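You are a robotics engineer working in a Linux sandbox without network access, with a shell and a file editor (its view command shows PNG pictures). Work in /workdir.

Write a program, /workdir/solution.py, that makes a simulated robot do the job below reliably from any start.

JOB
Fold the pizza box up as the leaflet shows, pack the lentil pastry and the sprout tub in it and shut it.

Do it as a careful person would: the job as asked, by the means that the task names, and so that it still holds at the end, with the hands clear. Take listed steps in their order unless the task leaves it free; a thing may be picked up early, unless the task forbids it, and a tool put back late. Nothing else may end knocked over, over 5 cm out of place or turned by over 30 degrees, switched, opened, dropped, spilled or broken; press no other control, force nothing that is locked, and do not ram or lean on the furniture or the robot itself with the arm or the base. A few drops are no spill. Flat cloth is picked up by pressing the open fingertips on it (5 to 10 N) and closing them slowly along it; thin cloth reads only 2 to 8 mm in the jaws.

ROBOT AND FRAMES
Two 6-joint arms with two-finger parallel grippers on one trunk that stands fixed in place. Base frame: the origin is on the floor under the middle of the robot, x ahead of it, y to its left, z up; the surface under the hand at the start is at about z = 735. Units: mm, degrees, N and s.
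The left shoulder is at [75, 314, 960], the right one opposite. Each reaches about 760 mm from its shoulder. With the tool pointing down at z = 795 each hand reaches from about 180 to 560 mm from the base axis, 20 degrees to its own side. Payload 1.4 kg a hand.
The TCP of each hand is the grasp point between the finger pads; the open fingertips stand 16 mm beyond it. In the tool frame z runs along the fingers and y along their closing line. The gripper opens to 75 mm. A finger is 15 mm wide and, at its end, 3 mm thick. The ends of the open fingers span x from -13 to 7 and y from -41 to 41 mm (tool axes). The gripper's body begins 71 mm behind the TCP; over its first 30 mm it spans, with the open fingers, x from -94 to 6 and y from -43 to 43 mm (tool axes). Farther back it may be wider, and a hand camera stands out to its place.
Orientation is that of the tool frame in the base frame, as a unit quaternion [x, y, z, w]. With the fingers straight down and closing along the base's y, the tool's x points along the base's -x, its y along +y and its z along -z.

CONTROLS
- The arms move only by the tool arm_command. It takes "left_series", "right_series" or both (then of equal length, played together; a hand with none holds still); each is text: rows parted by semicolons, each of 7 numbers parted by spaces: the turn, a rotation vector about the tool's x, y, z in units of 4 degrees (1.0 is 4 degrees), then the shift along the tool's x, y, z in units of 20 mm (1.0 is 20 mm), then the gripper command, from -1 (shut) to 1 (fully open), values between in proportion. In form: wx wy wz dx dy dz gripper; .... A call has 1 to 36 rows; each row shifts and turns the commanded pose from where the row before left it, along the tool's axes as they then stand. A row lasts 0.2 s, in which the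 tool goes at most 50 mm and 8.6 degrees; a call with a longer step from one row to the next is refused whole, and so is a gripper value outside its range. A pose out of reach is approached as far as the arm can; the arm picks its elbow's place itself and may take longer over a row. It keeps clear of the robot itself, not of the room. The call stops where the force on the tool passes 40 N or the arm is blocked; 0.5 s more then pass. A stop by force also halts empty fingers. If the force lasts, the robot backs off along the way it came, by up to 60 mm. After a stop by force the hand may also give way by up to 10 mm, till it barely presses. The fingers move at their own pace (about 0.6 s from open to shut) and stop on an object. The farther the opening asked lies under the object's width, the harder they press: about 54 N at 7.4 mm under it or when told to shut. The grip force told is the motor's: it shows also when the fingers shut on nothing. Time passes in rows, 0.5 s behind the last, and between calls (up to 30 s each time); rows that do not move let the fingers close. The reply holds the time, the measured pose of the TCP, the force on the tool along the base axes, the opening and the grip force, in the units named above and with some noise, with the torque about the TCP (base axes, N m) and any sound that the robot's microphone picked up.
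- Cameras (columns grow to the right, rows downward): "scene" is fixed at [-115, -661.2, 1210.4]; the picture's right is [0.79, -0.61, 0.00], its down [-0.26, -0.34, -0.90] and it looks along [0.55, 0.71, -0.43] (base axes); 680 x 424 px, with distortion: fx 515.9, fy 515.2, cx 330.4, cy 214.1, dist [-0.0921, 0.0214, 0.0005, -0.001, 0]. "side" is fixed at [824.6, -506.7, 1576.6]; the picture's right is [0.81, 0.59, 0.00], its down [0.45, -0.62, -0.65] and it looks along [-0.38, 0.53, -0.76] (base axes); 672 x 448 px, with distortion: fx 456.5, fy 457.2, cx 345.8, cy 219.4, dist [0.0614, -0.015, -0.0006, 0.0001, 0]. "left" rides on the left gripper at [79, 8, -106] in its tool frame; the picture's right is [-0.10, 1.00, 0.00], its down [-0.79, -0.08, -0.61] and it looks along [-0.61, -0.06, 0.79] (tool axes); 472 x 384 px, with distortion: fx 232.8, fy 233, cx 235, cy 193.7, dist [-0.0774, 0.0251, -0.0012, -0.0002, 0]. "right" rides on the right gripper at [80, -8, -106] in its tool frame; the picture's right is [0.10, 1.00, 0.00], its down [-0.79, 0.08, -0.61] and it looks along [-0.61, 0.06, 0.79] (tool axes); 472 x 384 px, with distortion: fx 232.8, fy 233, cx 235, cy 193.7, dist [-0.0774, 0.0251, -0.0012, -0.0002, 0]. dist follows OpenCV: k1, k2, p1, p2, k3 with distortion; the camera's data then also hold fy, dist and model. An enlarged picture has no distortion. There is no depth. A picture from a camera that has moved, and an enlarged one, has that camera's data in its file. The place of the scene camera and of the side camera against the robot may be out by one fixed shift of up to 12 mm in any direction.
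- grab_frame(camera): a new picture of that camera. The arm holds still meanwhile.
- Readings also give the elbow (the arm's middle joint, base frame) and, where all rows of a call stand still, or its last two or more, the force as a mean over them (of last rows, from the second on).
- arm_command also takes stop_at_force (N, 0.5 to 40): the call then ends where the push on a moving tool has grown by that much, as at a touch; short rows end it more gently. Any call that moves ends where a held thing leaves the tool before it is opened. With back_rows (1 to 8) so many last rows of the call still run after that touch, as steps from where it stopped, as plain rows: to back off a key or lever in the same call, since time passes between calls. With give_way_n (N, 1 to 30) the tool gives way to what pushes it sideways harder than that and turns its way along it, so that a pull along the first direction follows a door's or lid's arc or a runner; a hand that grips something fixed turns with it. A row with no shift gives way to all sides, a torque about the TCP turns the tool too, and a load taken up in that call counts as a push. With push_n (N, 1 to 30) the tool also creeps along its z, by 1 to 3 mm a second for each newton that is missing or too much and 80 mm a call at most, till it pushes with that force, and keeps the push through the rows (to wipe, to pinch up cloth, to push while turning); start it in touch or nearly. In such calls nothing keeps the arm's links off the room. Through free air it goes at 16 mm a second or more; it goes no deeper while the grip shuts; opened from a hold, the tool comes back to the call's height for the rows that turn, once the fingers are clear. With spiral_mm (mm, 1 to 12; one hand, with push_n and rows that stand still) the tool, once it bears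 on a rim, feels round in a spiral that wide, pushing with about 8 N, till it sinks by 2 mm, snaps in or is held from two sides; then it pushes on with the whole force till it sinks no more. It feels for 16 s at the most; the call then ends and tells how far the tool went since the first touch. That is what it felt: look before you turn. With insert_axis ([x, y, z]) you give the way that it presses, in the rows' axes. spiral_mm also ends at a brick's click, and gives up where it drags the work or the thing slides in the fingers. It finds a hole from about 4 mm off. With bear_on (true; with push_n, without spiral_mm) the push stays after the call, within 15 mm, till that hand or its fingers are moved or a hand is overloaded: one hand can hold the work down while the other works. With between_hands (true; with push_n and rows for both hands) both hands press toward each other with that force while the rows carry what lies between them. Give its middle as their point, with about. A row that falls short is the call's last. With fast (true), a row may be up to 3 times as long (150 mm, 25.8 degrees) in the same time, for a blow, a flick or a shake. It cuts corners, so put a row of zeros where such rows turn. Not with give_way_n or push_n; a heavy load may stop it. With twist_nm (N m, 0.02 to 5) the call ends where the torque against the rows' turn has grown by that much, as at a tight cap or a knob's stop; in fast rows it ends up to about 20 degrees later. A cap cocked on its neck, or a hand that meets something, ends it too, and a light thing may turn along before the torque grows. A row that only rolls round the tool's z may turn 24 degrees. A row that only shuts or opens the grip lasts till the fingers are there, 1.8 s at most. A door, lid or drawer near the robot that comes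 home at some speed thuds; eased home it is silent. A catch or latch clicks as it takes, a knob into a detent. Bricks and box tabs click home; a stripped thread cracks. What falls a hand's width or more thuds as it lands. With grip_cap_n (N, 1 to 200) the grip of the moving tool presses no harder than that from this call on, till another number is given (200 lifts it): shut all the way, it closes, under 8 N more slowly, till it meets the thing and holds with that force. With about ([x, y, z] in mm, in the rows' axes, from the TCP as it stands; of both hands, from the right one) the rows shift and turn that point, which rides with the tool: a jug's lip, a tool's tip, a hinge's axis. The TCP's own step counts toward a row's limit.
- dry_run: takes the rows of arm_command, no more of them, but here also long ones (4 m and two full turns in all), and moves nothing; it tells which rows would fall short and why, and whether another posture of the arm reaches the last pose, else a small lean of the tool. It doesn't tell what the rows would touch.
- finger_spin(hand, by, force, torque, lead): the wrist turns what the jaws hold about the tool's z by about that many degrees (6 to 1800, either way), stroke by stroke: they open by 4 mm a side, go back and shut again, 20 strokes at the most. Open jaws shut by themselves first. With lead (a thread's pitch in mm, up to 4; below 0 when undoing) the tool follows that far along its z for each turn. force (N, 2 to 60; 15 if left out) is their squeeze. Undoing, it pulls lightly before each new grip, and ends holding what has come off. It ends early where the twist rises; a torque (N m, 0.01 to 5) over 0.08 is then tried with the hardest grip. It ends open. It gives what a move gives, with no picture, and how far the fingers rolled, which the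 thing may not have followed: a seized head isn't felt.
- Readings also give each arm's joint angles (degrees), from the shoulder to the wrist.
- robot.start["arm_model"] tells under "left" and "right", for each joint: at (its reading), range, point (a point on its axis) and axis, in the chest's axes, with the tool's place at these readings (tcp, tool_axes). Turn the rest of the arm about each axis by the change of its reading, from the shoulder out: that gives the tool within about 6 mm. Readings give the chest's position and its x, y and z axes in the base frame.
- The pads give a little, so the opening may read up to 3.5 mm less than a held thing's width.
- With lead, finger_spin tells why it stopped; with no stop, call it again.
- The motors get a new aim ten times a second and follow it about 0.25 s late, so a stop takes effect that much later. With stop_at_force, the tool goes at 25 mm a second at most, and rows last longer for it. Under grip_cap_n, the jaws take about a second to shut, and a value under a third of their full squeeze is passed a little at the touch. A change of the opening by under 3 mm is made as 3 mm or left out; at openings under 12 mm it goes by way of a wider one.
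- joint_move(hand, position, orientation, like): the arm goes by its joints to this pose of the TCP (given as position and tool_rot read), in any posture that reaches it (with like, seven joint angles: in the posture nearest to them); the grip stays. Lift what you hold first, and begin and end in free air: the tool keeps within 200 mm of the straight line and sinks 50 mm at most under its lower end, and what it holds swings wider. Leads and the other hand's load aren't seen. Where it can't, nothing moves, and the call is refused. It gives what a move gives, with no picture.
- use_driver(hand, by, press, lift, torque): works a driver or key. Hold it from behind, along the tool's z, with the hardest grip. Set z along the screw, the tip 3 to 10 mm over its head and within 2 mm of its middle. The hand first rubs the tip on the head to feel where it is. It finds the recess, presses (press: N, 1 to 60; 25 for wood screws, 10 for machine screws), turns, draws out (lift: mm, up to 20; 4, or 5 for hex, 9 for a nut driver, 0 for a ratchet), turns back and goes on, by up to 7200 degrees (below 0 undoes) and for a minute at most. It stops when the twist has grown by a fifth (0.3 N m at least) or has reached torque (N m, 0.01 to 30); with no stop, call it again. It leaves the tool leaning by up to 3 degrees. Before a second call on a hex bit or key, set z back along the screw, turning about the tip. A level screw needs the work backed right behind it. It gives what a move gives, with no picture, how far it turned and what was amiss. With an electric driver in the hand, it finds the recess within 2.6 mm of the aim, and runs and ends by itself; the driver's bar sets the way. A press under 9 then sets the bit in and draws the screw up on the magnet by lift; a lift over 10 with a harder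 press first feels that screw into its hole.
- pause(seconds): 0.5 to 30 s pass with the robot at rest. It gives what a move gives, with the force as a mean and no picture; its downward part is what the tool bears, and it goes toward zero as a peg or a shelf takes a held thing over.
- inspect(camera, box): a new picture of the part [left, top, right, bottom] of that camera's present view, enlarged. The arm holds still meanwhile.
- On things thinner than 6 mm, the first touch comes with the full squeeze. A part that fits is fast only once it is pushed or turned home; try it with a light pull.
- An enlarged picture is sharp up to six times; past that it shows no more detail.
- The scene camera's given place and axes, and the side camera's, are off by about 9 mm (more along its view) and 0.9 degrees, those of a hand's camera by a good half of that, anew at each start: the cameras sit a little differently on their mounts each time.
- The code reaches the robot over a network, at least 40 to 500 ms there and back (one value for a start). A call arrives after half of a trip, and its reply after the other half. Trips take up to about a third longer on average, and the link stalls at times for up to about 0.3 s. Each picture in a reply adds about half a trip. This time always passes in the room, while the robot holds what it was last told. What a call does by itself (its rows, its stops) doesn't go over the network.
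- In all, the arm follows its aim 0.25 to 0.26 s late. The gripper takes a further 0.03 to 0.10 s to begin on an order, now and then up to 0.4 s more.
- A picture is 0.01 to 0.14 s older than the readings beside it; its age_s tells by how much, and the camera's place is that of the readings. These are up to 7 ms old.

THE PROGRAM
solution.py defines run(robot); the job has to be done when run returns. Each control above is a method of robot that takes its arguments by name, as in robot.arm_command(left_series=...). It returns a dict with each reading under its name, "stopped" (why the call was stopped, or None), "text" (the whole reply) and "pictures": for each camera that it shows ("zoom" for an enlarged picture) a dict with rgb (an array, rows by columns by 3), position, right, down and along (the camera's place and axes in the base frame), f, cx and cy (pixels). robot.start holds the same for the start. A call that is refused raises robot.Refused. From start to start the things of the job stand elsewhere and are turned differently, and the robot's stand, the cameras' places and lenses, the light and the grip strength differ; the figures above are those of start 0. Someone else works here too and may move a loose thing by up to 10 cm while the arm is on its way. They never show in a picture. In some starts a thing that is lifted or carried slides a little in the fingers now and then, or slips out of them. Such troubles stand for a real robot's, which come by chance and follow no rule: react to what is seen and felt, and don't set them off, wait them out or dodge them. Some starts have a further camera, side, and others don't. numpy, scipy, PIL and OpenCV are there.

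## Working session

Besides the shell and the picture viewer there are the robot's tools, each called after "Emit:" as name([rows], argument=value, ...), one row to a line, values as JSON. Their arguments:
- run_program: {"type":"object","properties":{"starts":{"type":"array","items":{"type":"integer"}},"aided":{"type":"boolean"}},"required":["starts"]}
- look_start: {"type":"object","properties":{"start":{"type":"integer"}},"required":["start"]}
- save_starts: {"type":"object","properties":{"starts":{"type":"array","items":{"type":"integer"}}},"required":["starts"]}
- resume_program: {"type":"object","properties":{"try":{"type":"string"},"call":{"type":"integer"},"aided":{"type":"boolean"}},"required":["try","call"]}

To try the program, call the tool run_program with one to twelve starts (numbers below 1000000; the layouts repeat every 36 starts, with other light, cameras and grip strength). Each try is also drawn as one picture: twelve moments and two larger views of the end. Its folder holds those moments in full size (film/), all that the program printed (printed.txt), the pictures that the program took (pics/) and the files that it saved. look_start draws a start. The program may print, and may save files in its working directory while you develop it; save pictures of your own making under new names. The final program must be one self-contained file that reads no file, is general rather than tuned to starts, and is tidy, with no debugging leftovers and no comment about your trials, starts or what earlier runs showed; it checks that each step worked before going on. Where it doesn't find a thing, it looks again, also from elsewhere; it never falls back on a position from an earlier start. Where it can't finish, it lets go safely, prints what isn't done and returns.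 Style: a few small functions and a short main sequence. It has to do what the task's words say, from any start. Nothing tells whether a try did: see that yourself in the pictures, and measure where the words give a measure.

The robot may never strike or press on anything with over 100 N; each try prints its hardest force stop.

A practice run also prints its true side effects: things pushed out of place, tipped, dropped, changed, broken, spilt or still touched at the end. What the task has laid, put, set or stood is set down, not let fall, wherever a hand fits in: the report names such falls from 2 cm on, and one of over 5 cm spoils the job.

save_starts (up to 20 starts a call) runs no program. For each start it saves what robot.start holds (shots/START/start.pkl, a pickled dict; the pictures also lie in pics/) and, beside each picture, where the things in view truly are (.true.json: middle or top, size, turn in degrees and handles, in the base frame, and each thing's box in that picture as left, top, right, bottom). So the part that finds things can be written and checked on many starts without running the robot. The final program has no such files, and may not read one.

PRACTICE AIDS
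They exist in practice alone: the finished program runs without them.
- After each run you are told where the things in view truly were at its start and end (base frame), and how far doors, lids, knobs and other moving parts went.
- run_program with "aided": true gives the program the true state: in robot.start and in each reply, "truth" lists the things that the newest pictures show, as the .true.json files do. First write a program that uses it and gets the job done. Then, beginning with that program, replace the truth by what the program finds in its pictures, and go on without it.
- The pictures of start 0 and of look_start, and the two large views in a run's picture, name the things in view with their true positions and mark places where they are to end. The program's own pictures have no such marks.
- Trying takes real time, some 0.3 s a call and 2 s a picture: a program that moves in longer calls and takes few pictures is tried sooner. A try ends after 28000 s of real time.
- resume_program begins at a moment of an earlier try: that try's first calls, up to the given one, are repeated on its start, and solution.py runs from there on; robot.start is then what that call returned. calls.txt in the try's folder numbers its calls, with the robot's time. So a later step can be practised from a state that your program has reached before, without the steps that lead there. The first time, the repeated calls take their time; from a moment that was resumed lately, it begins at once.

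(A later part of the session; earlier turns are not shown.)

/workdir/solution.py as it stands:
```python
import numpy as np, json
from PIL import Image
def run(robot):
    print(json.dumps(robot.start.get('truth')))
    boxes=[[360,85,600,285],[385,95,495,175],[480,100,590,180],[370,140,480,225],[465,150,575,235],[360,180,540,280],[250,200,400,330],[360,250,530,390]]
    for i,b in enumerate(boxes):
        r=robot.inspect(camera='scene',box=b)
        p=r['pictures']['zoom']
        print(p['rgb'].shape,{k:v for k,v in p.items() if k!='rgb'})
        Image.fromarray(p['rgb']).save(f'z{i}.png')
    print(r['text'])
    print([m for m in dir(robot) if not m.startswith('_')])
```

Emit:
run_program(starts=[5], aided=true)

```text
start 5: the program ran to its end; ended at 3 s after 8 calls; force stops 0; side effects: none; picture: runs/003_start5/film.png
truly, at the start (base frame, mm): pizza box middle [515.0, -180.0, 736.0], turned 178.0 degrees; lentil pastry middle [402.0, 122.0, 749.0], turned -94.0 degrees; pizza box inside top [515.0, -181.0, 738.0], turned 178.0 degrees; sprout tub middle [571.0, 140.0, 752.0], turned -123.0 degrees; pizza box right side middle [405.0, -176.0, 736.0], turned to 0.0 degrees (shut 90.0, open 0.0); pizza box right front ear middle [408.0, -59.0, 736.0], turned to -0.0 degrees (shut 90.0, open 0.0); pizza box right back ear middle [401.0, -291.0, 736.0], turned to 0.0 degrees (shut 90.0, open 0.0); pizza box front wall middle [519.0, -64.0, 736.0], turned to -0.0 degrees (shut 90.0, open 0.0); pizza box wall top middle [520.0, -36.0, 736.0], turned to -0.0 degrees (shut 90.0, open 0.0); pizza box inner wall middle [520.0, -9.0, 736.0], turned to 0.0 degrees (shut 90.0, open 0.0); pizza box back wall middle [512.0, -295.0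, 736.0], turned to -0.0 degrees (shut 90.0, open 0.0); pizza box right lid wing middle [408.0, -406.0, 736.0], turned to 0.0 degrees (shut 90.0, open 0.0); pizza box left side middle [626.0, -183.0, 736.0], turned to 0.0 degrees (shut 90.0, open 0.0); pizza box left front ear middle [629.0, -65.0, 736.0], turned to -0.0 degrees (shut 90.0, open 0.0); pizza box lid middle [509.0, -406.0, 736.0], turned to 0.0 degrees (shut 90.0, open 0.0); pizza box left back ear middle [622.0, -298.0, 736.0], turned to 0.0 degrees (shut 90.0, open 0.0)
truly, at the end (base frame, mm): pizza box middle [515.0, -180.0, 736.0], turned 178.0 degrees; lentil pastry middle [402.0, 122.0, 749.0], turned -94.0 degrees; pizza box inside top [515.0, -181.0, 738.0], turned 178.0 degrees; sprout tub middle [571.0, 140.0, 752.0], turned -123.0 degrees; pizza box right side middle [405.0, -176.0, 736.0], turned to 0.0 degrees (shut 90.0, open 0.0); pizza box right front ear middle [408.0, -59.0, 736.0], turned to -0.0 degrees (shut 90.0, open 0.0); pizza box right back ear middle [401.0, -291.0, 736.0], turned to 0.0 degrees (shut 90.0, open 0.0); pizza box front wall middle [519.0, -64.0, 736.0], turned to -0.0 degrees (shut 90.0, open 0.0); pizza box wall top middle [520.0, -36.0, 736.0], turned to -0.0 degrees (shut 90.0, open 0.0); pizza box inner wall middle [520.0, -9.0, 736.0], turned to 0.0 degrees (shut 90.0, open 0.0); pizza box back wall middle [512.0, -295.0, 736.0], turned to -0.0 degrees (shut 90.0, open 0.0); pizza box right lid wing middle [408.0, -406.0, 736.0], turned to 0.0 degrees (shut 90.0, open 0.0); pizza box left side middle [626.0, -183.0, 736.0], turned to 0.0 degrees (shut 90.0, open 0.0); pizza box left front ear middle [629.0, -65.0, 736.0], turned to -0.0 degrees (shut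 90.0, open 0.0); pizza box lid middle [509.0, -406.0, 736.0], turned to 0.0 degrees (shut 90.0, open 0.0); pizza box left back ear middle [622.0, -298.0, 736.0], turned to 0.0 degrees (shut 90.0, open 0.0)
truly, parts that move: pizza box right side turns from 90 (shut) to 0 (open) degrees: 0 at the start, 0 to 0 on the way, 0 at the end; pizza box right front ear turns from 90 (shut) to 0 (open) degrees: -0 at the start, -0 to -0 on the way, -0 at the end; pizza box right back ear turns from 90 (shut) to 0 (open) degrees: 0 at the start, 0 to 0 on the way, 0 at the end; pizza box front wall turns from 90 (shut) to 0 (open) degrees: -0 at the start, -0 to -0 on the way, -0 at the end; pizza box wall top turns from 90 (shut) to 0 (open) degrees: -0 at the start, -0 to -0 on the way, -0 at the end; pizza box inner wall turns from 90 (shut) to 0 (open) degrees: 0 at the start, 0 to 0 on the way, 0 at the end; pizza box back wall turns from 90 (shut) to 0 (open) degrees: -0 at the start, -0 to -0 on the way, -0 at the end; pizza box right lid wing turns from 90 (shut) to 0 (open) degrees: 0 at the start, 0 to 0 on the way, 0 at the end
now": -0.0, "shut_open": [90.0, 0.0]}, {"name": "pizza box lid", "centre": [509.0, -406.0, 736.0], "moves": "turns", "axis": [-1.0, 0.03, 0.0], "pivot": [511.0, -319.0, 736.0], "now": 0.0, "shut_open": [90.0, 0.0]}, {"name": "pizza box left back ear", "centre": [622.0, -298.0, 736.0], "handles": [[612.0, -318.0, 736.0]], "moves": "turns", "axis": [-1.0, 0.03, 0.0], "pivot": [624.0, -271.0, 736.0], "now": 0.0, "shut_open": [90.0, 0.0]}]
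(423, 680, 3) {'position': array([   2.5, -822.3, 1247.3]), 'right': array([ 0.7948, -0.6069,  0.    ]), 'down': array([-0.2825, -0.3699, -0.8851]), 'along': array([ 0.5372,  0.7034, -0.4654]), 'f': 988.6, 'cx': 24.0, 'cy': 273.8, 'age_s': 0.028}
(423, 680, 3) {'position': array([   2.5, -822.3, 1247.3]), 'right': array([ 0.7948, -0.6069,  0.    ]), 'down': array([-0.2825, -0.3699, -0.8851]), 'along': array([ 0.5372,  0.7034, -0.4654]), 'f': 2495.1, 'cx': -233.0, 'cy': 625.4, 'age_s': 0.036}
(423, 680, 3) {'position': array([   2.5, -822.3, 1247.3]), 'right': array([ 0.7948, -0.6069,  0.    ]), 'down': array([-0.2825, -0.3699, -0.8851]), 'along': array([ 0.5372,  0.7034, -0.4654]), 'f': 2450.1, 'cx': -722.0, 'cy': 597.9, 'age_s': 0.024}
(423, 680, 3) {'position': array([   2.5, -822.3, 1247.3]), 'right': array([ 0.7948, -0.6069,  0.    ]), 'down': array([-0.2825, -0.3699, -0.8851]), 'along': array([ 0.5372,  0.7034, -0.4654]), 'f': 2379.4, 'cx': -129.7, 'cy': 369.3, 'age_s': 0.045}
(423, 680, 3) {'position': array([   2.5, -822.3, 1247.3]), 'right': array([ 0.7948, -0.6069,  0.    ]), 'down': array([-0.2825, -0.3699, -0.8851]), 'along': array([ 0.5372,  0.7034, -0.4654]), 'f': 2345.6, 'cx': -597.6, 'cy': 319.7, 'age_s': 0.02}
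(423, 680, 3) {'position': array([   2.5, -822.3, 1247.3]), 'right': array([ 0.7948, -0.6069,  0.    ]), 'down': array([-0.2825, -0.3699, -0.8851]), 'along': array([ 0.5372,  0.7034, -0.4654]), 'f': 1786.5, 'cx': -109.5, 'cy': 151.9, 'age_s': 0.038}
(423, 680, 3) {'position': array([   2.5, -822.3, 1247.3]), 'right': array([ 0.7948, -0.6069,  0.    ]), 'down': array([-0.2825, -0.3699, -0.8851]), 'along': array([ 0.5372,  0.7034, -0.4654]), 'f': 1564.2, 'cx': 357.2, 'cy': 45.8, 'age_s': 0.036}
(423, 680, 3) {'position': array([   2.5, -822.3, 1247.3]), 'right': array([ 0.7948, -0.6069,  0.    ]), 'down': array([-0.2825, -0.3699, -0.8851]), 'along': array([ 0.5372,  0.7034, -0.4654]), 'f': 1413.1, 'cx': -3.2, 'cy': -105.2, 'age_s': 0.034}
2.92 times; it has an f, cx and cy of its own
['Refused', 'start']
```

```bash
cd /workdir; ls -R runs/003_start5 | head -50; cat runs/003_start5/calls.txt; python3 - <<'E'
from PIL import Image
W=Image.new('RGB',(680*2,423*3))
for i in range(6):
    W.paste(Image.open(f'/workdir/runs/003_start5/z{i}.png'),(680*(i%2),423*(i//2)))
W.save('/workdir/dev/m.png')
E
```

```text
runs/003_start5:
calls.txt
film
film.png
pics
printed.txt
solution.py
z0.png
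z1.png
z2.png
z3.png
z4.png
z5.png
z6.png
z7.png

runs/003_start5/film:
00_0s.png
01_0s.png
02_0s.png
03_0s.png
04_0s.png
05_0s.png
06_3s.png
07_3s.png
08_3s.png
09_3s.png
10_3s.png
11_3s.png

runs/003_start5/pics:
000_left.json
000_left.png
000_right.json
000_right.png
000_scene.json
000_scene.png
000_side.json
000_side.png
001_zoom.json
001_zoom.png
002_zoom.json
002_zoom.png
003_zoom.json
003_zoom.png
004_zoom.json
004_zoom.png
005_zoom.json
005_zoom.png
006_zoom.json
1 0.1 s inspect
2 0.6 s inspect
3 1.0 s inspect
4 1.4 s inspect
5 1.9 s inspect
6 2.4 s inspect
7 2.8 s inspect
8 3.3 s inspect
```

View /workdir/dev/m.png

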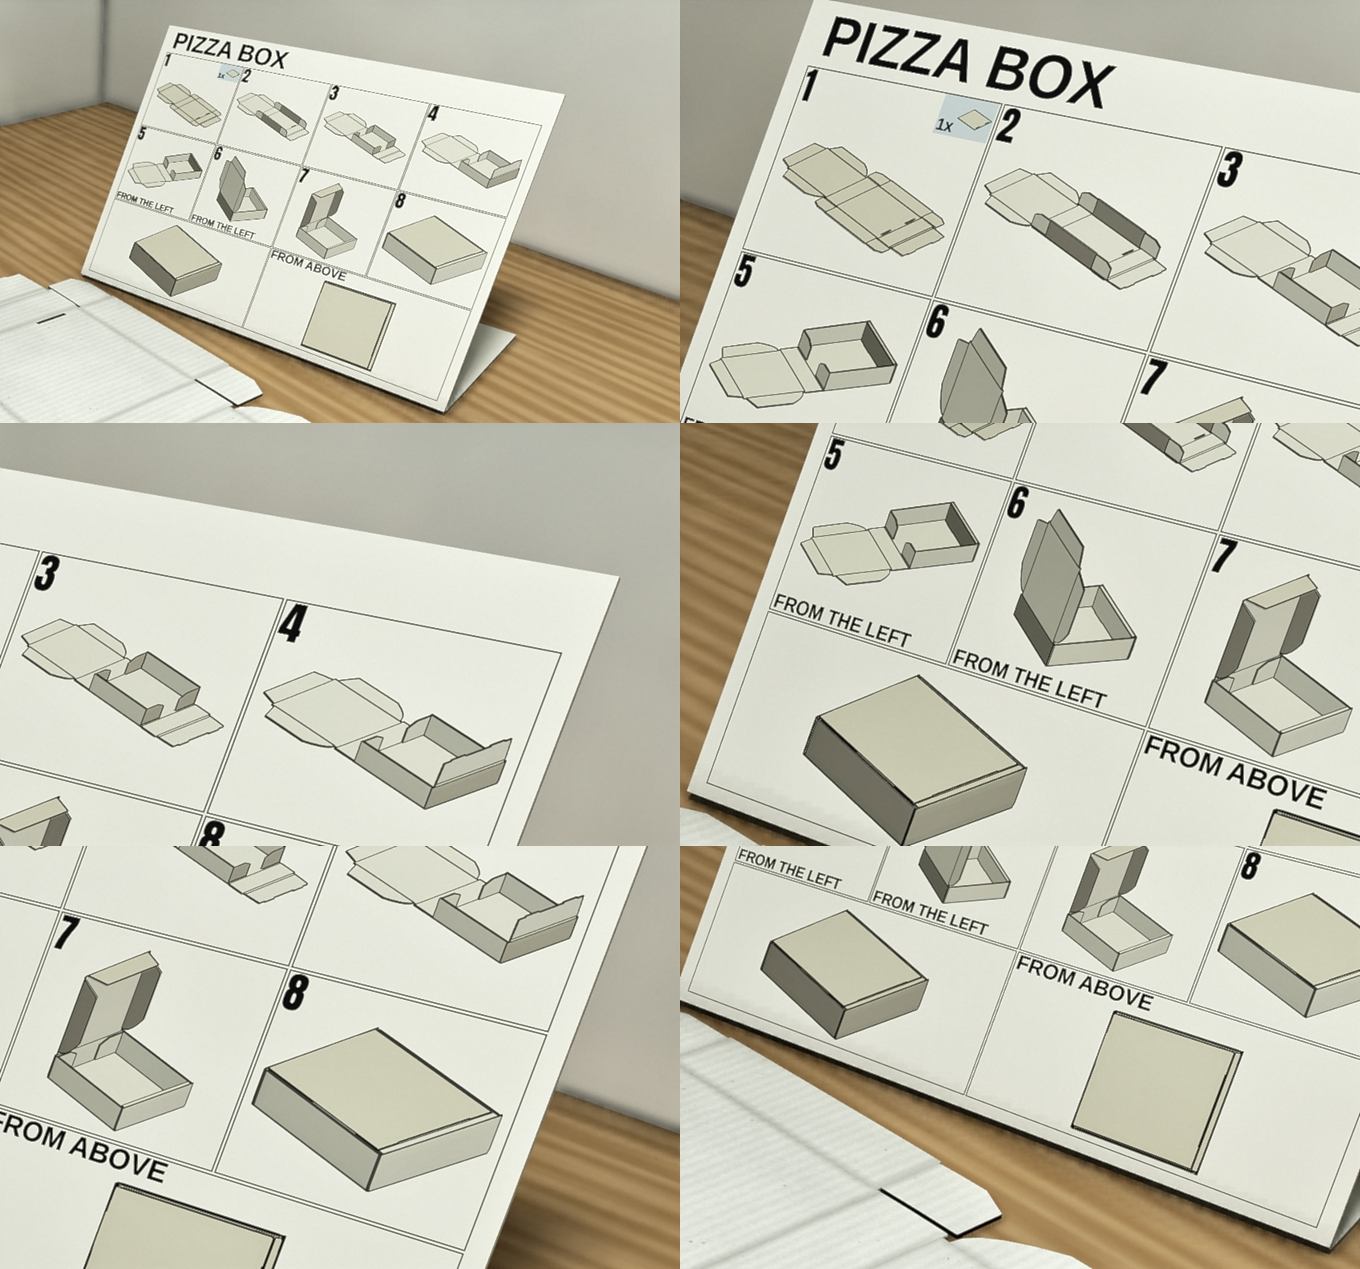

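```bash
cd /workdir; cat > dev/geo.py <<'E'
import json,glob,pickle,numpy as np,collections
A=collections.defaultdict(lambda: collections.defaultdict(list))
for i in range(36):
    T={}
    for f in glob.glob(f'shots/{i}/pics/*.true.json'):
        for t in json.load(open(f))['things']: T[t['name']]=t
    b=T['pizza box']
    a=np.radians(b['yaw']-180)
    if 'pizza box lid' in T:
        d=np.array(b['centre'])-T['pizza box lid']['centre']
    R=np.array([[np.cos(a),-np.sin(a),0],[np.sin(a),np.cos(a),0],[0,0,1]])
    c=np.array(b['centre'])*[1,1,0]+[0,0,735]
    for k,t in T.items():
        if not k.startswith('pizza'): continue
        for key in ['centre','pivot','top']:
            if key in t: A[k][key].append(R.T@(np.array(t[key])-c))
        if 'axis' in t: A[k]['axis'].append(R.T@np.array(t['axis']))
        for j,h in enumerate(t.get('handles',[])): A[k][f'h{j}'].append(R.T@(np.array(h)-c))
np.set_printoptions(precision=1,suppress=True)
for k in sorted(A):
    print(k,{kk:(np.mean(v,0),len(v)) for kk,v in A[k].items()})
E
python3 dev/geo.py; python3 - <<'E'
from PIL import Image
for cam in ['side','right','left']:
    w,h=Image.open(f'/workdir/shots/0/pics/000_{cam}.png').size
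    W=Image.new('RGB',(680*3,448*3)) if cam=='side' else Image.new('RGB',(w*4,h*3))
    for i in range(9 if cam=='side' else 12):
        im=Image.open(f'/workdir/shots/{i}/pics/000_{cam}.png')
        W.paste(im,(680*(i%3),448*(i//3)) if cam=='side' else (w*(i%4),h*(i//4)))
    W.save(f'/workdir/dev/m_{cam}.png')
E
```

```text
pizza box {'centre': (array([0., 0., 1.]), 36)}
pizza box back wall {'centre': (array([  -0.2, -115.8,    1. ]), 35), 'pivot': (array([ -0.2, -91.5,   1. ]), 35), 'axis': (array([-1.,  0.,  0.]), 35)}
pizza box front wall {'centre': (array([  0. , 115.8,   1. ]), 31), 'pivot': (array([-0. , 91.7,  1. ]), 31), 'axis': (array([1., 0., 0.]), 31)}
pizza box inner wall {'centre': (array([  0. , 170.1,   1. ]), 30), 'pivot': (array([ -0. , 146.4,   1. ]), 30), 'axis': (array([1., 0., 0.]), 30), 'h0': (array([  0. , 185.8,   1. ]), 30)}
pizza box inside {'top': (array([-0. , -1.7,  3. ]), 36)}
pizza box left back ear {'centre': (array([ 110.3, -115.5,    1. ]), 24), 'pivot': (array([111.1, -88.5,   1. ]), 24), 'axis': (array([-1.,  0.,  0.]), 24), 'h0': (array([ 100.4, -135.9,    1. ]), 24)}
pizza box left front ear {'centre': (array([110.6, 117.5,   1. ]), 27), 'pivot': (array([111.1,  88.2,   1. ]), 27), 'axis': (array([1., 0., 0.]), 27), 'h0': (array([100.7, 140.3,   1. ]), 27)}
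pizza box left lid wing {'centre': (array([ 100.3, -229.7,    1. ]), 17), 'pivot': (array([  81.5, -226.3,    1. ]), 17), 'axis': (array([-0., -1.,  0.]), 17), 'h0': (array([ 113.5, -240.4,    1. ]), 17)}
pizza box left side {'centre': (array([110.7,  -0.1,   1. ]), 24), 'pivot': (array([86.5, -0.1,  1. ]), 24), 'axis': (array([ 0., -1.,  0.]), 24)}
pizza box lid {'centre': (array([  -0.2, -226.3,    1. ]), 36), 'pivot': (array([  -0.2, -139.5,    1. ]), 36), 'axis': (array([-1.,  0.,  0.]), 36)}
pizza box lid flap {'centre': (array([  -0.5, -332.2,    1. ]), 16), 'pivot': (array([  -0.5, -312.6,    1. ]), 16), 'axis': (array([-1.,  0.,  0.]), 16), 'h0': (array([  -0.5, -344.5,    1. ]), 16)}
pizza box right back ear {'centre': (array([-110.7, -115. ,    1. ]), 36), 'pivot': (array([-111.3,  -88. ,    1. ]), 36), 'axis': (array([-1.,  0.,  0.]), 36), 'h0': (array([-106.5, -135.6,    1. ]), 36)}
pizza box right front ear {'centre': (array([-110.5,  117.6,    1. ]), 31), 'pivot': (array([-111.2,   88.4,    1. ]), 31), 'axis': (array([1., 0., 0.]), 31), 'h0': (array([-106.2,  140.3,    1. ]), 31)}
pizza box right lid wing {'centre': (array([-100.9, -229.3,    1. ]), 36), 'pivot': (array([ -82.2, -226.2,    1. ]), 36), 'axis': (array([0., 1., 0.]), 36), 'h0': (array([-114.2, -240.2,    1. ]), 36)}
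pizza box right side {'centre': (array([-110.7,    0.2,    1. ]), 33), 'pivot': (array([-86.6,   0.1,   1. ]), 33), 'axis': (array([0., 1., 0.]), 33)}
pizza box wall top {'centre': (array([  0.1, 143.2,   1. ]), 31), 'pivot': (array([  0. , 139.7,   1. ]), 31), 'axis': (array([1., 0., 0.]), 31)}
```

View /workdir/dev/m_side.png

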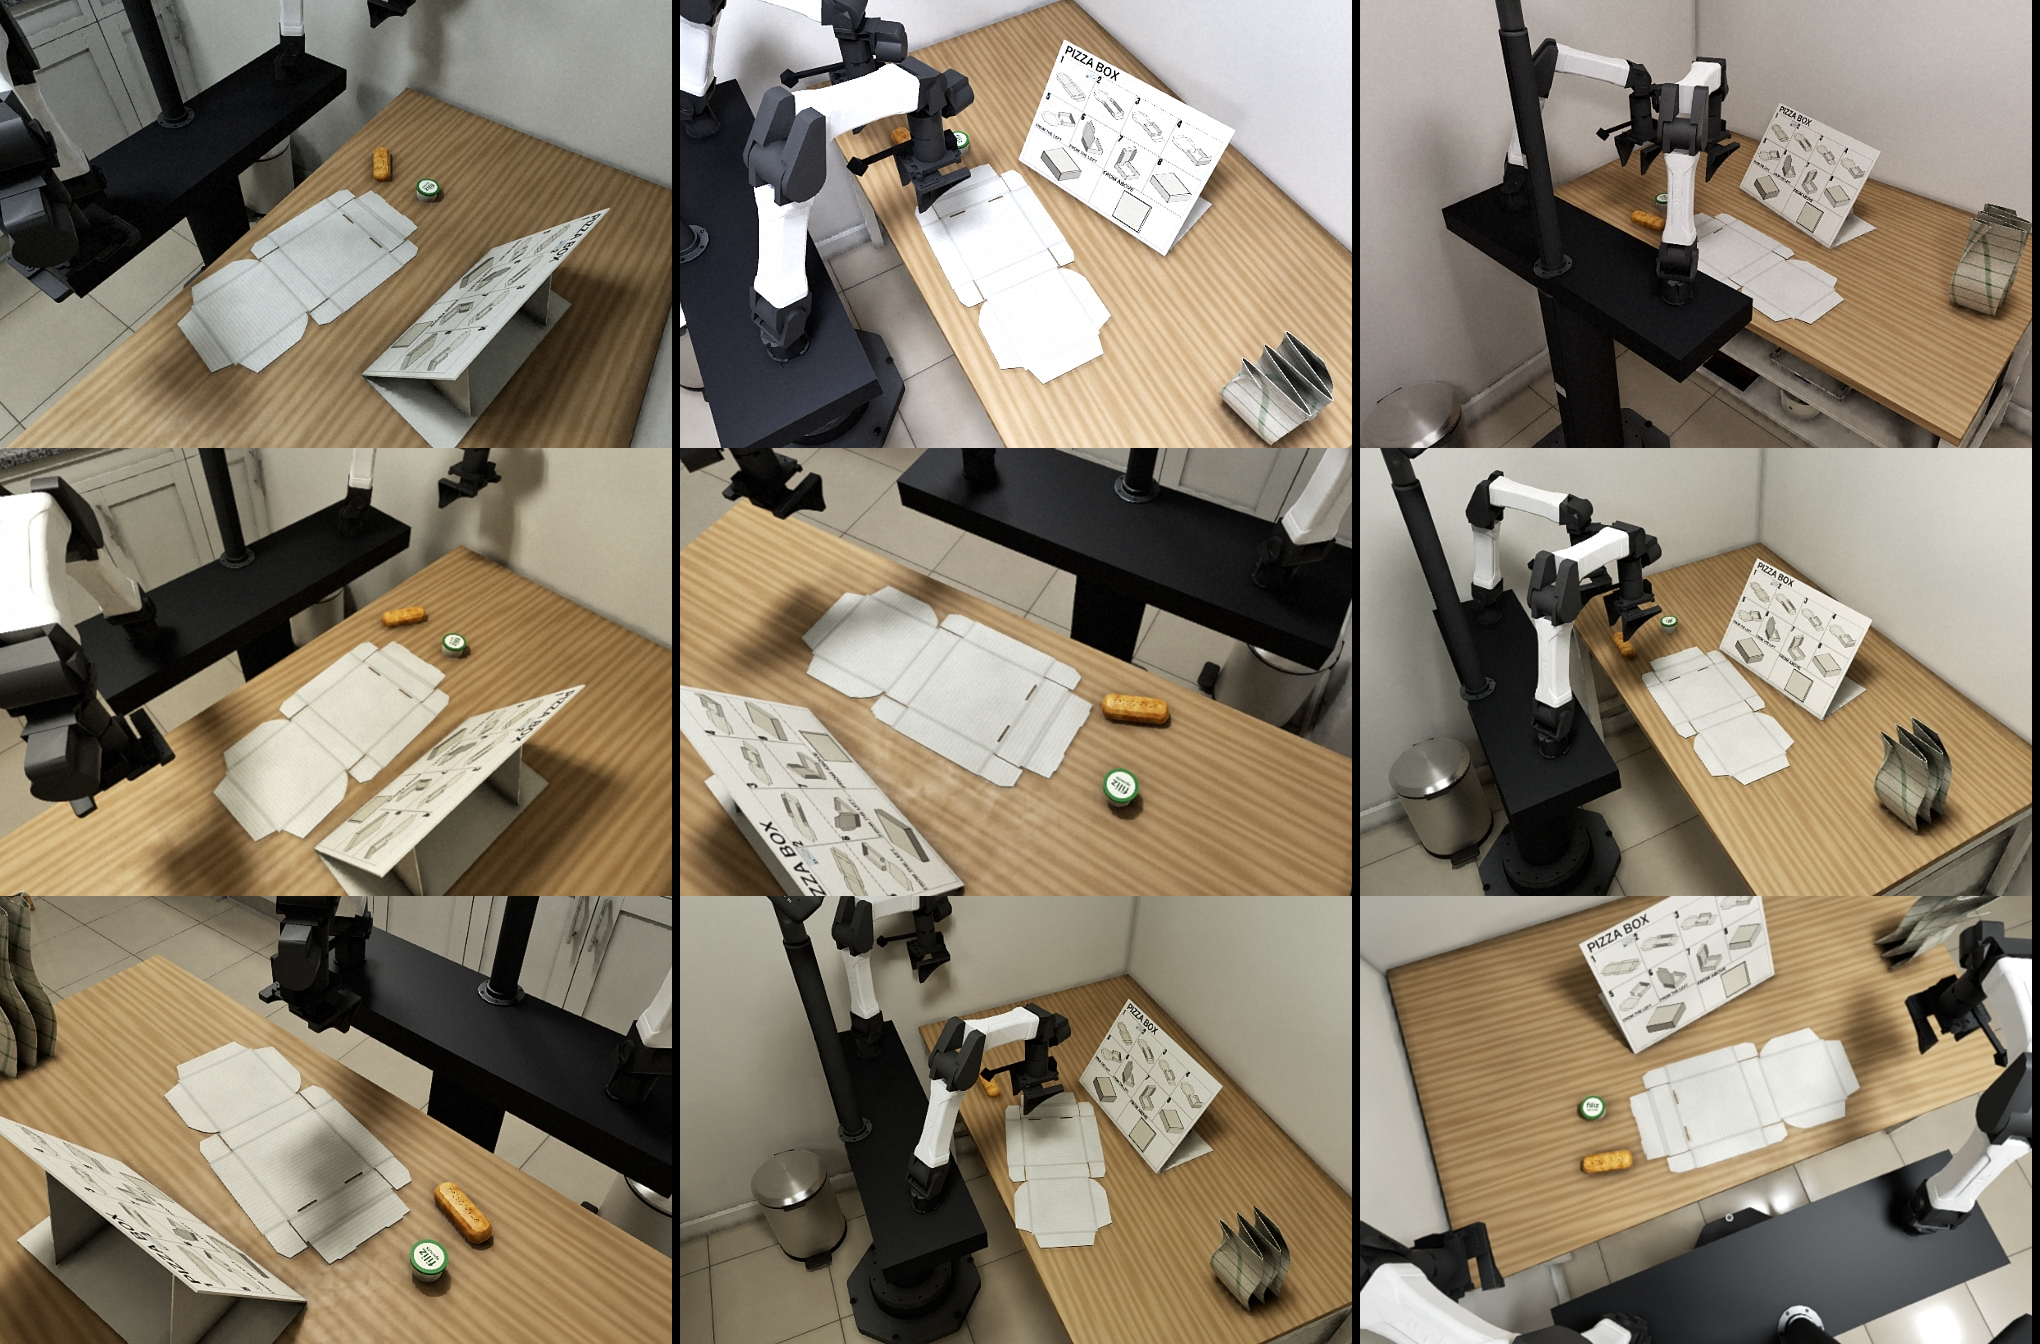

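View /workdir/runs/003_start5/film.png

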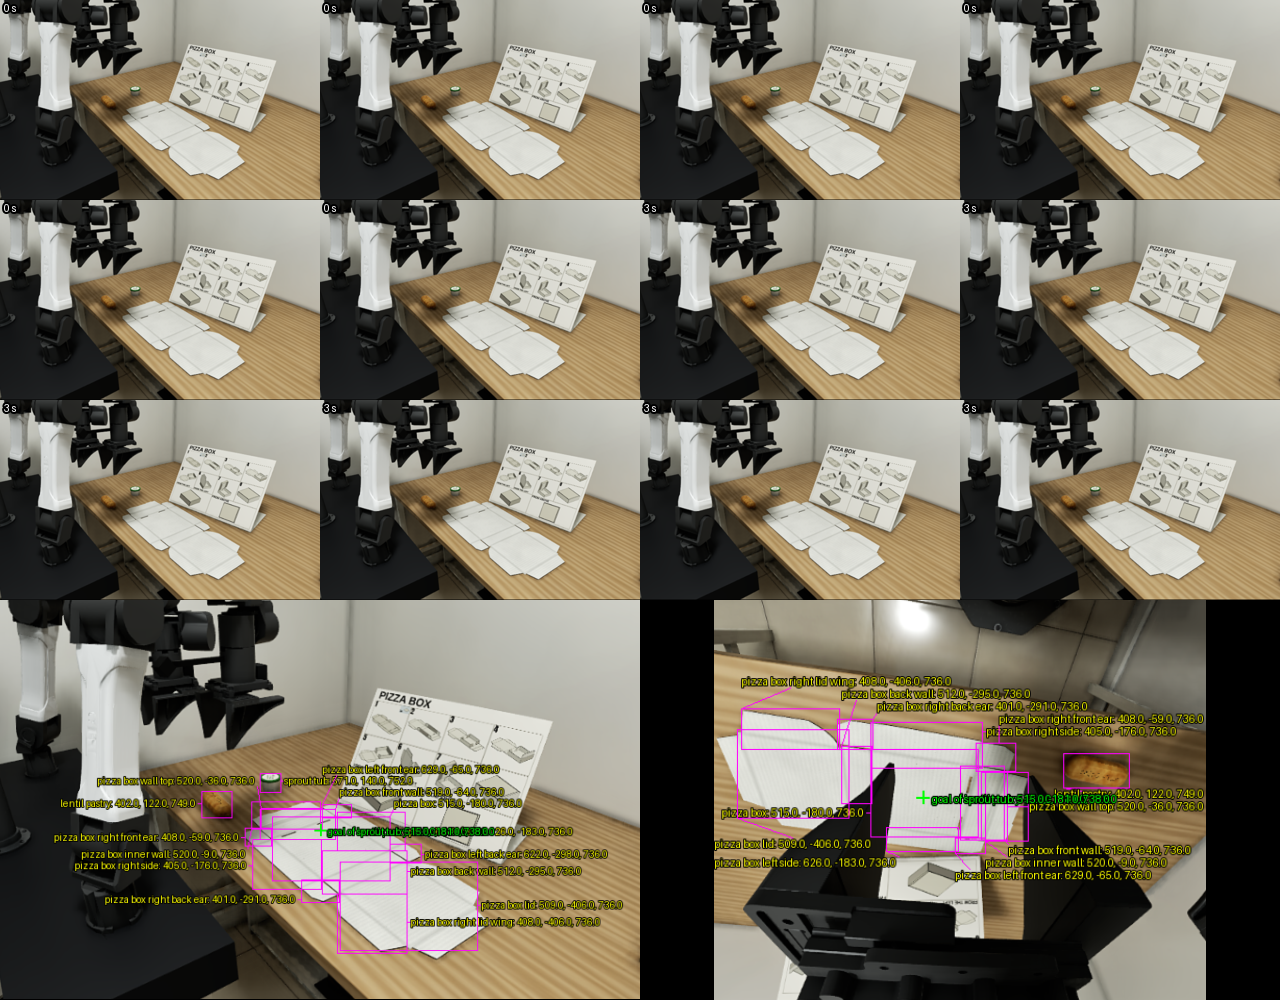

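```bash
cd /workdir; pip list 2>/dev/null | head -40; cat > dev/lib0.py <<'E'
import numpy as np, json, pickle, time, cv2
from PIL import Image
from scipy.spatial.transform import Rotation as Rot
np.set_printoptions(precision=1,suppress=True,linewidth=200)
DOWN=np.diag([-1.,1,-1])
def rot(ax,deg):
    v=np.zeros(3); v['xyz'.index(ax)]=np.radians(deg); return Rot.from_rotvec(v).as_matrix()
def pose(R,p):
    T=np.eye(4); T[:3,:3]=R; T[:3,3]=p; return T
def read(r,h): return pose(Rot.from_quat(r[h+'_tool_rot']).as_matrix(),r[h+'_position'])
def rows(A,B,g,step=30,turn=7,n=None):
    D=np.linalg.inv(A)@B
    w=Rot.from_matrix(D[:3,:3]).as_rotvec()
    n=n or max(1,int(np.ceil(max(np.linalg.norm(D[:3,3])/step,np.degrees(np.linalg.norm(w))/turn))))
    out=[]
    for i in range(n):
        d=Rot.from_rotvec(w*i/n).as_matrix().T@D[:3,3]/n
        out.append(list(np.degrees(w/n)/4)+list(d/20)+[g])
    return out
def txt(rs): return '; '.join(' '.join(f'{v:.5f}' for v in r) for r in rs)
def err(A,B): return B[:3,3]-A[:3,3], np.degrees(Rot.from_matrix(B[:3,:3]@A[:3,:3].T).as_rotvec())
E
cat dev/lib0.py > solution.py; cat >> solution.py <<'E'
def run(robot):
    r=robot.start
    cmd={h:read(r,h) for h in ('left','right')}
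    def go(h,T,g=1,**kw):
        t0=time.time()
        r=robot.arm_command(**{h+'_series':txt(rows(cmd[h],T,g))},**kw)
        cmd[h]=T
        print(h,T[:3,3],err(T,read(r,h)),r[h+'_force'],r['stopped'],list(r['pictures']),round(time.time()-t0,1),r['t'])
        return r
    r=go('right',pose(DOWN,[430,-100,900]))
    print(r['text'])
    r=go('right',pose(DOWN,[430,-100,900]))
    r=go('right',pose(DOWN,[430,-100,900]))
    r=robot.grab_frame(camera='right')
    r=go('right',pose(DOWN,[430,-100,850]))
    r=go('right',pose(DOWN,[430,-100,852]))
    r=go('right',pose(DOWN,[430,-100,854]))
    r=go('right',pose(DOWN,[430,-100,858]))
    r=go('right',pose(DOWN,[430,-100,866]))
    r=go('right',pose(DOWN,[430,-90,866]))
    r=go('right',pose(DOWN,[430,-100,866]))
    r=go('right',pose(DOWN,[420,-100,866]))
    r=go('right',pose(DOWN,[430,-100,866]))
    r=robot.inspect(camera='right',box=[0,0,472,384])
    r=go('right',pose(DOWN,[430,-250,866]))
    r=robot.inspect(camera='right',box=[0,0,472,384])
    r=go('right',pose(DOWN,[430,-100,866]))
    def zoom(cam,p,half):
        c=robot.start['pictures'][cam]
        d=np.array(p)-c['position']; u=c['cx']+c['f']*d@c['right']/(d@c['along']); v=c['cy']+c['f']*d@c['down']/(d@c['along'])
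        return robot.inspect(camera=cam,box=[int(u-half*1.5),int(v-half),int(u+half*1.5),int(v+half)])
    for cam in ('scene','side'): zoom(cam,[450,-100,920],70)
    r=go('right',pose(DOWN,[430,-100,866]),-1)
    for cam in ('scene','side'): zoom(cam,[450,-100,920],70)
    r=robot.inspect(camera='right',box=[0,0,472,384])
    r=go('right',pose(rot('z',-50)@DOWN,[430,-100,866]),-1)
    for cam in ('scene','side'): zoom(cam,[450,-100,920],70)
    r=go('right',pose(rot('z',50)@DOWN,[430,-100,866]),-1)
    for cam in ('scene','side'): zoom(cam,[450,-100,920],70)
E
```

```text
(no output)
```

Emit:
run_program(starts=[4])

```text
start 4: the program ran to its end; ended at 26 s after 29 calls; force stops 0; side effects: none; picture: runs/004_start4/film.png
truly, at the start (base frame, mm): pizza box middle [452.0, -78.0, 736.0], turned 179.0 degrees; lentil pastry middle [352.0, 186.0, 749.0], turned -69.0 degrees; pizza box inside top [452.0, -80.0, 738.0], turned 179.0 degrees; sprout tub middle [504.0, 222.0, 752.0], turned -95.0 degrees; pizza box lid flap middle [444.0, -410.0, 736.0], turned to 0.0 degrees (shut 90.0, open 0.0); pizza box right lid wing middle [346.0, -305.0, 736.0], turned to 0.0 degrees (shut 90.0, open 0.0); pizza box lid middle [446.0, -304.0, 736.0], turned to 0.0 degrees (shut 90.0, open 0.0); pizza box left lid wing middle [547.0, -310.0, 736.0], turned to 0.0 degrees (shut 90.0, open 0.0); pizza box right back ear middle [339.0, -191.0, 736.0], turned to 0.0 degrees (shut 90.0, open 0.0); pizza box back wall middle [449.0, -194.0, 736.0], turned to -0.0 degrees (shut 90.0, open 0.0); pizza box left back ear middle [559.0, -196.0, 736.0], turned to 0.0 degrees (shut 90.0, open 0.0); pizza box right side middle [341.0, -76.0, 736.0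], turned to 0.0 degrees (shut 90.0, open 0.0)
truly, at the end (base frame, mm): pizza box middle [452.0, -78.0, 736.0], turned 179.0 degrees; lentil pastry middle [352.0, 186.0, 749.0], turned -69.0 degrees; pizza box inside top [452.0, -80.0, 738.0], turned 179.0 degrees; sprout tub middle [504.0, 222.0, 752.0], turned -95.0 degrees; pizza box back wall middle [449.0, -194.0, 736.0], turned to -0.0 degrees (shut 90.0, open 0.0); pizza box right side middle [341.0, -76.0, 736.0], turned to 0.0 degrees (shut 90.0, open 0.0); pizza box right back ear middle [339.0, -191.0, 736.0], turned to 0.0 degrees (shut 90.0, open 0.0); pizza box left side middle [562.0, -81.0, 736.0], turned to 0.0 degrees (shut 90.0, open 0.0); pizza box left back ear middle [559.0, -196.0, 736.0], turned to 0.0 degrees (shut 90.0, open 0.0); pizza box front wall middle [454.0, 38.0, 736.0], turned to -0.0 degrees (shut 90.0, open 0.0); pizza box right front ear middle [344.0, 42.0, 736.0], turned to -0.0 degrees (shut 90.0, open 0.0); pizza box wall top middle [455.0, 65.0, 736.0], turned to -0.0 degrees (shut 90.0, open 0.0); pizza box lid middle [446.0, -304.0, 736.0], turned to 0.0 degrees (shut 90.0, open 0.0); pizza box left front ear middle [565.0, 37.0, 736.0], turned to -0.0 degrees (shut 90.0, open 0.0); pizza box inner wall middle [456.0, 92.0, 736.0], turned to 0.0 degrees (shut 90.0, open 0.0); pizza box right lid wing middle [346.0, -305.0, 736.0], turned to 0.0 degrees (shut 90.0, open 0.0)
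truly, parts that move: pizza box lid flap turns from 90 (shut) to 0 (open) degrees: 0 at the start, 0 to 0 on the way, 0 at the end; pizza box right lid wing turns from 90 (shut) to 0 (open) degrees: 0 at the start, 0 to 0 on the way, 0 at the end; pizza box lid turns from 90 (shut) to 0 (open) degrees: 0 at the start, 0 to 0 on the way, 0 at the end; pizza box left lid wing turns from 90 (shut) to 0 (open) degrees: 0 at the start, 0 to 0 on the way, 0 at the end; pizza box right back ear turns from 90 (shut) to 0 (open) degrees: 0 at the start, 0 to 0 on the way, 0 at the end; pizza box back wall turns from 90 (shut) to 0 (open) degrees: -0 at the start, -0 to -0 on the way, -0 at the end; pizza box left back ear turns from 90 (shut) to 0 (open) degrees: 0 at the start, 0 to 0 on the way, 0 at the end; pizza box right side turns from 90 (shut) to 0 (open) degrees: 0 at the start, 0 to 0 on the way, 0 at the end
l_rot: [-0.002, 1.0, 0.004, -0.001]
left_force: [0.0, -0.3, -0.3]
left_moment: [0.04, 0.04, 0.01]
left_opening: 75.1
left_grasp_force: 0.0
left_joint angles: [-40.3, 4.1, 0.0, 91.3, 84.3, 90.4, -40.1]
left_elbow: [90.1, 324.9, 1222.9]
right_position: [430.9, -99.6, 899.7]
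right_tool_rot: [0.0, 1.0, 0.003, 0.001]
right_force: [3.9, 1.8, 0.6]
right_moment: [0.01, 0.02, -0.01]
right_opening: 75.1
right_grasp_force: 0.0
right_joint angles: [25.7, 45.4, 0.0, 59.6, 74.8, 89.8, 25.7]
right_elbow: [247.0, -210.2, 1145.0]
right joints allow a turn about the tool's z of: [90.0, -150.0]
chest position: [-0.0, -0.0, 960.1]
chest axes: [[1.0, 0.0, 0.0], [0.0, 1.0, 0.0], [0.0, 0.0, 1.0]]
right [ 430. -100.  900.] (array([ 0.5,  0.1, -1.2]), array([0.2, 0. , 0. ])) [2.0, 0.7, 0.7] None [] 0.2 4.3
right [ 430. -100.  900.] (array([ 0.5,  0.1, -1.2]), array([0.2, 0. , 0. ])) [2.7, 1.4, 0.5] None [] 0.2 5.2
right [ 430. -100.  850.] (array([0.3, 0. , 1.3]), array([ 0.3, -0.1,  0. ])) [0.1, -0.1, 0.9] None [] 0.3 6.4
right [ 430. -100.  852.] (array([0.3, 0.2, 0.8]), array([ 0.3, -0.2,  0. ])) [-2.9, -1.5, -0.5] None [] 0.2 7.3
right [ 430. -100.  854.] (array([0.9, 0.1, 0.8]), array([ 0.3, -0.2,  0. ])) [3.2, 1.3, 0.0] None [] 0.2 8.1
right [ 430. -100.  858.] (array([ 0.6, -0.1, -0.5]), array([ 0.2, -0.1,  0. ])) [-1.6, -0.8, -1.5] None [] 0.2 8.9
right [ 430. -100.  866.] (array([ 0.4,  0. , -0.7]), array([0.2, 0. , 0. ])) [-0.8, -0.4, -1.3] None [] 0.2 9.8
right [430. -90. 866.] (array([ 0.7, -0.4,  0.3]), array([ 0.3, -0.2,  0.1])) [-7.4, -3.7, -0.9] None [] 0.2 10.6
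right [ 430. -100.  866.] (array([ 0.1, -0.3, -0.5]), array([ 0.2,  0.1, -0.1])) [5.6, 3.0, 0.5] None [] 0.4 11.4
right [ 420. -100.  866.] (array([ 0.3, -0.9, -0.8]), array([0.1, 0.2, 0. ])) [5.0, 2.3, 0.7] None [] 0.2 12.3
right [ 430. -100.  866.] (array([ 0.1, -0.1, -0.1]), array([ 0.3, -0.2, -0.1])) [-4.6, -2.8, -0.4] None [] 0.2 13.1
right [ 430. -250.  866.] (array([-1. , -0.8, -0.5]), array([ 0. ,  0.1, -0.1])) [0.6, -0.1, 0.4] None [] 0.4 15.0
right [ 430. -100.  866.] (array([ 1.1, -0.4,  0.1]), array([ 0.3, -0.2,  0. ])) [-5.5, -2.9, -1.0] None [] 0.4 16.8
right [ 430. -100.  866.] (array([-0.4, -0.4, -1.5]), array([ 0. ,  0.1, -0.1])) [4.4, 1.1, 0.0] None [] 0.3 18.4
right [ 430. -100.  866.] (array([-0.5,  0.2, -0.9]), array([-0.3,  0.2, -0.1])) [-0.6, -0.6, -0.4] None [] 0.5 21.2
right [ 430. -100.  866.] (array([-0.4, -0.5, -1.4]), array([-0.1,  0.3,  0.1])) [4.4, 2.2, -0.6] None [] 0.8 25.3
```

```bash
cd /workdir; ls runs/004_start4/pics/*.png; cat > dev/mont.py <<'E'
import sys
from PIL import Image
# usage: mont.py cols scale files...
cols=int(sys.argv[1]); sc=float(sys.argv[2]); fs=sys.argv[3:]
ims=[Image.open(f).convert('RGB') for f in fs]
ims=[i.resize((int(i.width*sc),int(i.height*sc)),Image.LANCZOS) for i in ims]
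w=max(i.width for i in ims); h=max(i.height for i in ims)
W=Image.new('RGB',(w*cols,h*((len(ims)+cols-1)//cols)))
for k,i in enumerate(ims): W.paste(i,(w*(k%cols),h*(k//cols)))
W.save('/workdir/dev/m.png'); print(W.size)
E
python3 dev/mont.py 3 1 runs/004_start4/pics/0{0[1-9],1*}_*.png
```

```text
runs/004_start4/pics/000_left.png
runs/004_start4/pics/000_right.png
runs/004_start4/pics/000_scene.png
runs/004_start4/pics/000_side.png
runs/004_start4/pics/005_right.png
runs/004_start4/pics/016_zoom.png
runs/004_start4/pics/018_zoom.png
runs/004_start4/pics/021_zoom.png
runs/004_start4/pics/022_zoom.png
runs/004_start4/pics/024_zoom.png
runs/004_start4/pics/025_zoom.png
runs/004_start4/pics/026_zoom.png
runs/004_start4/pics/028_zoom.png
runs/004_start4/pics/029_zoom.png
runs/004_start4/pics/032_zoom.png
runs/004_start4/pics/033_zoom.png
(1416, 384)
```

View /workdir/dev/m.png

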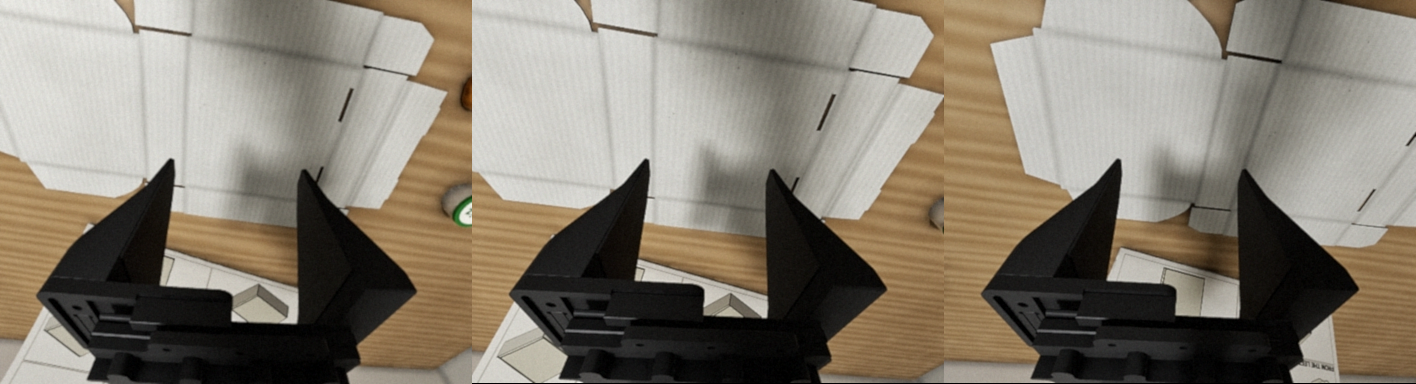

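```bash
cd /workdir; python3 dev/mont.py 3 0.9 runs/004_start4/pics/0{2,3}*_*.png
```

```text
(1836, 1209)
```

View /workdir/dev/m.png

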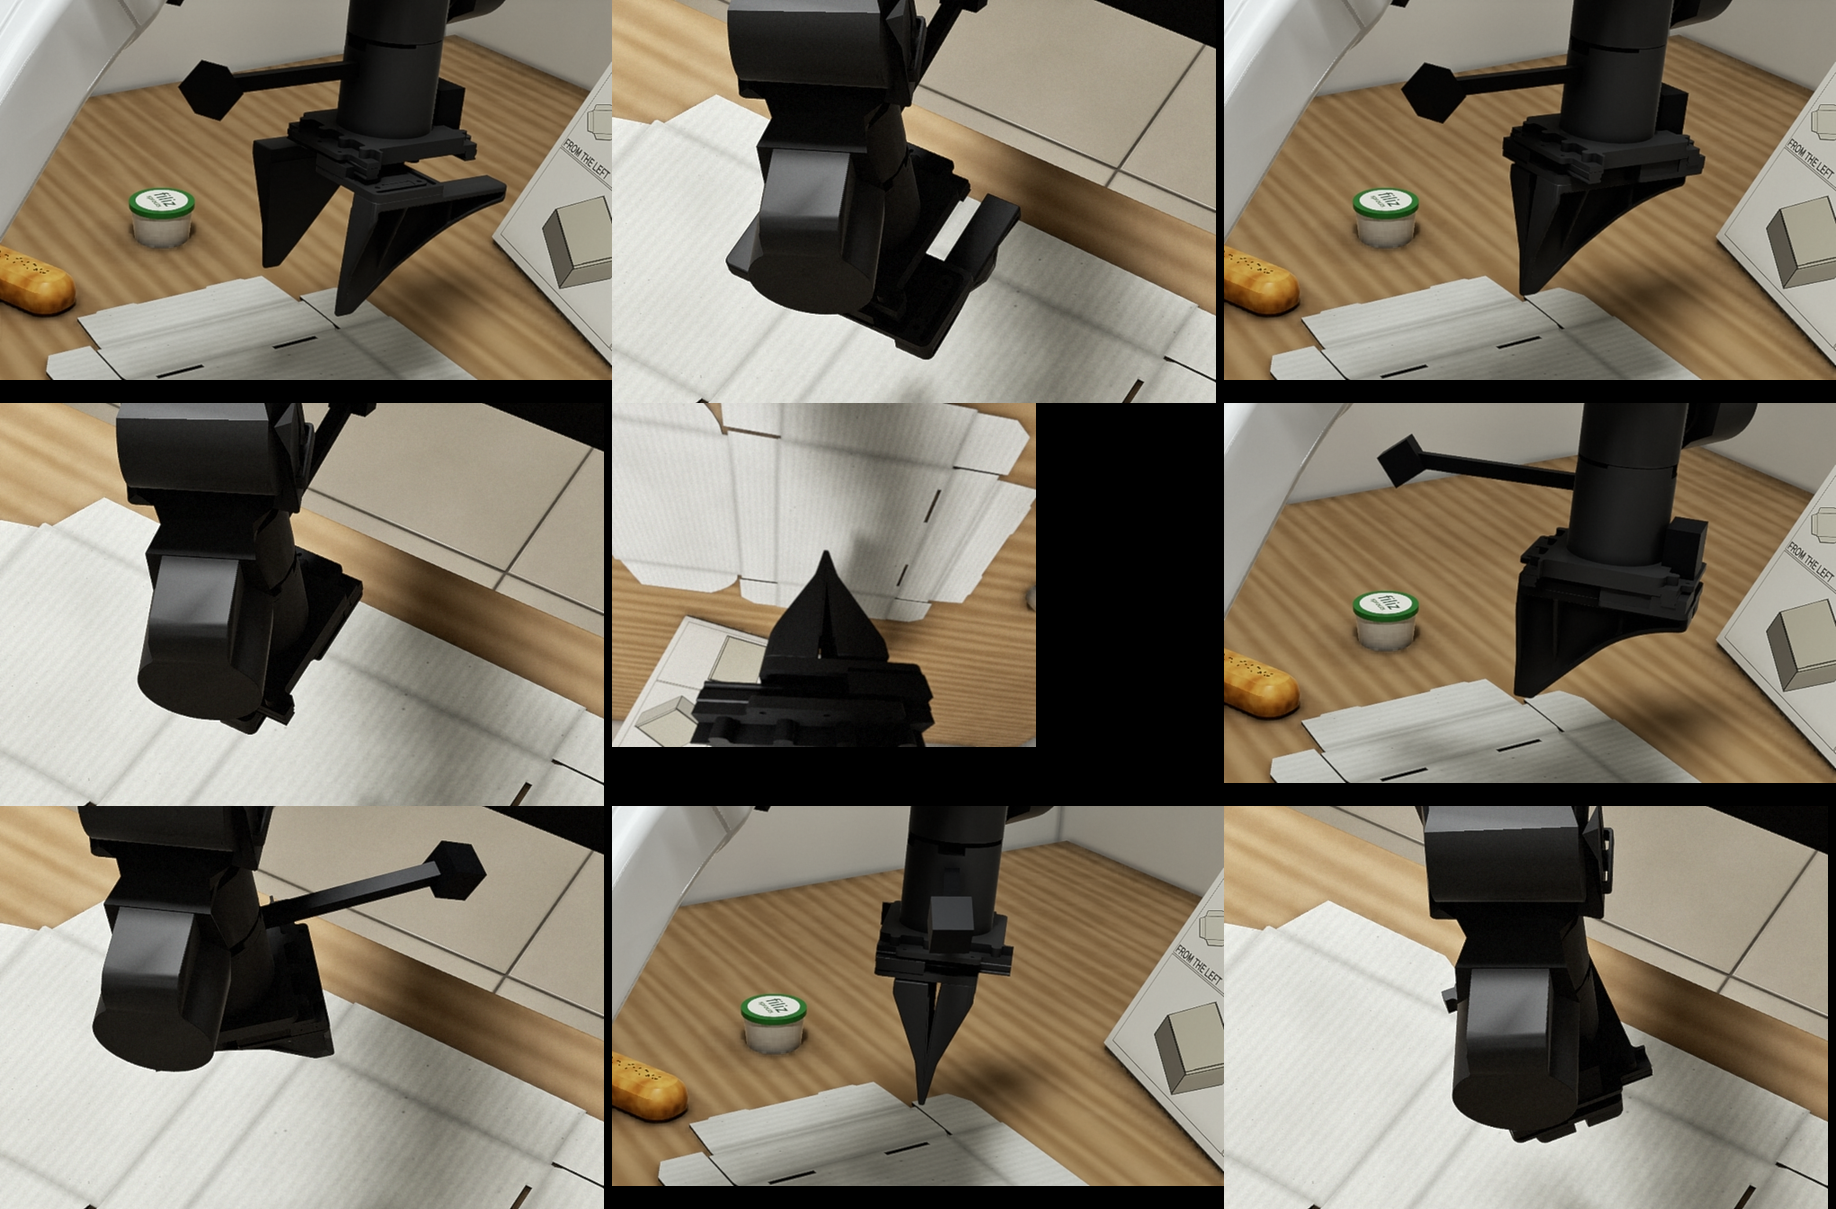

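```bash
cd /workdir; cat dev/lib0.py > solution.py; cat >> solution.py <<'E'
def run(robot):
    def zoom(cam,p,half):
        c=robot.start['pictures'][cam]
        d=np.array(p)-c['position']; u=c['cx']+c['f']*d@c['right']/(d@c['along']); v=c['cy']+c['f']*d@c['down']/(d@c['along'])
        return robot.inspect(camera=cam,box=[int(u-half*1.5),int(v-half),int(u+half*1.5),int(v+half)])
    for y in (40,-110,-300): zoom('side',[452,y,737],88)
    zoom('side',[420,200,750],70)
    zoom('scene',[420,200,750],36)
E
```

```text
(no output)
```

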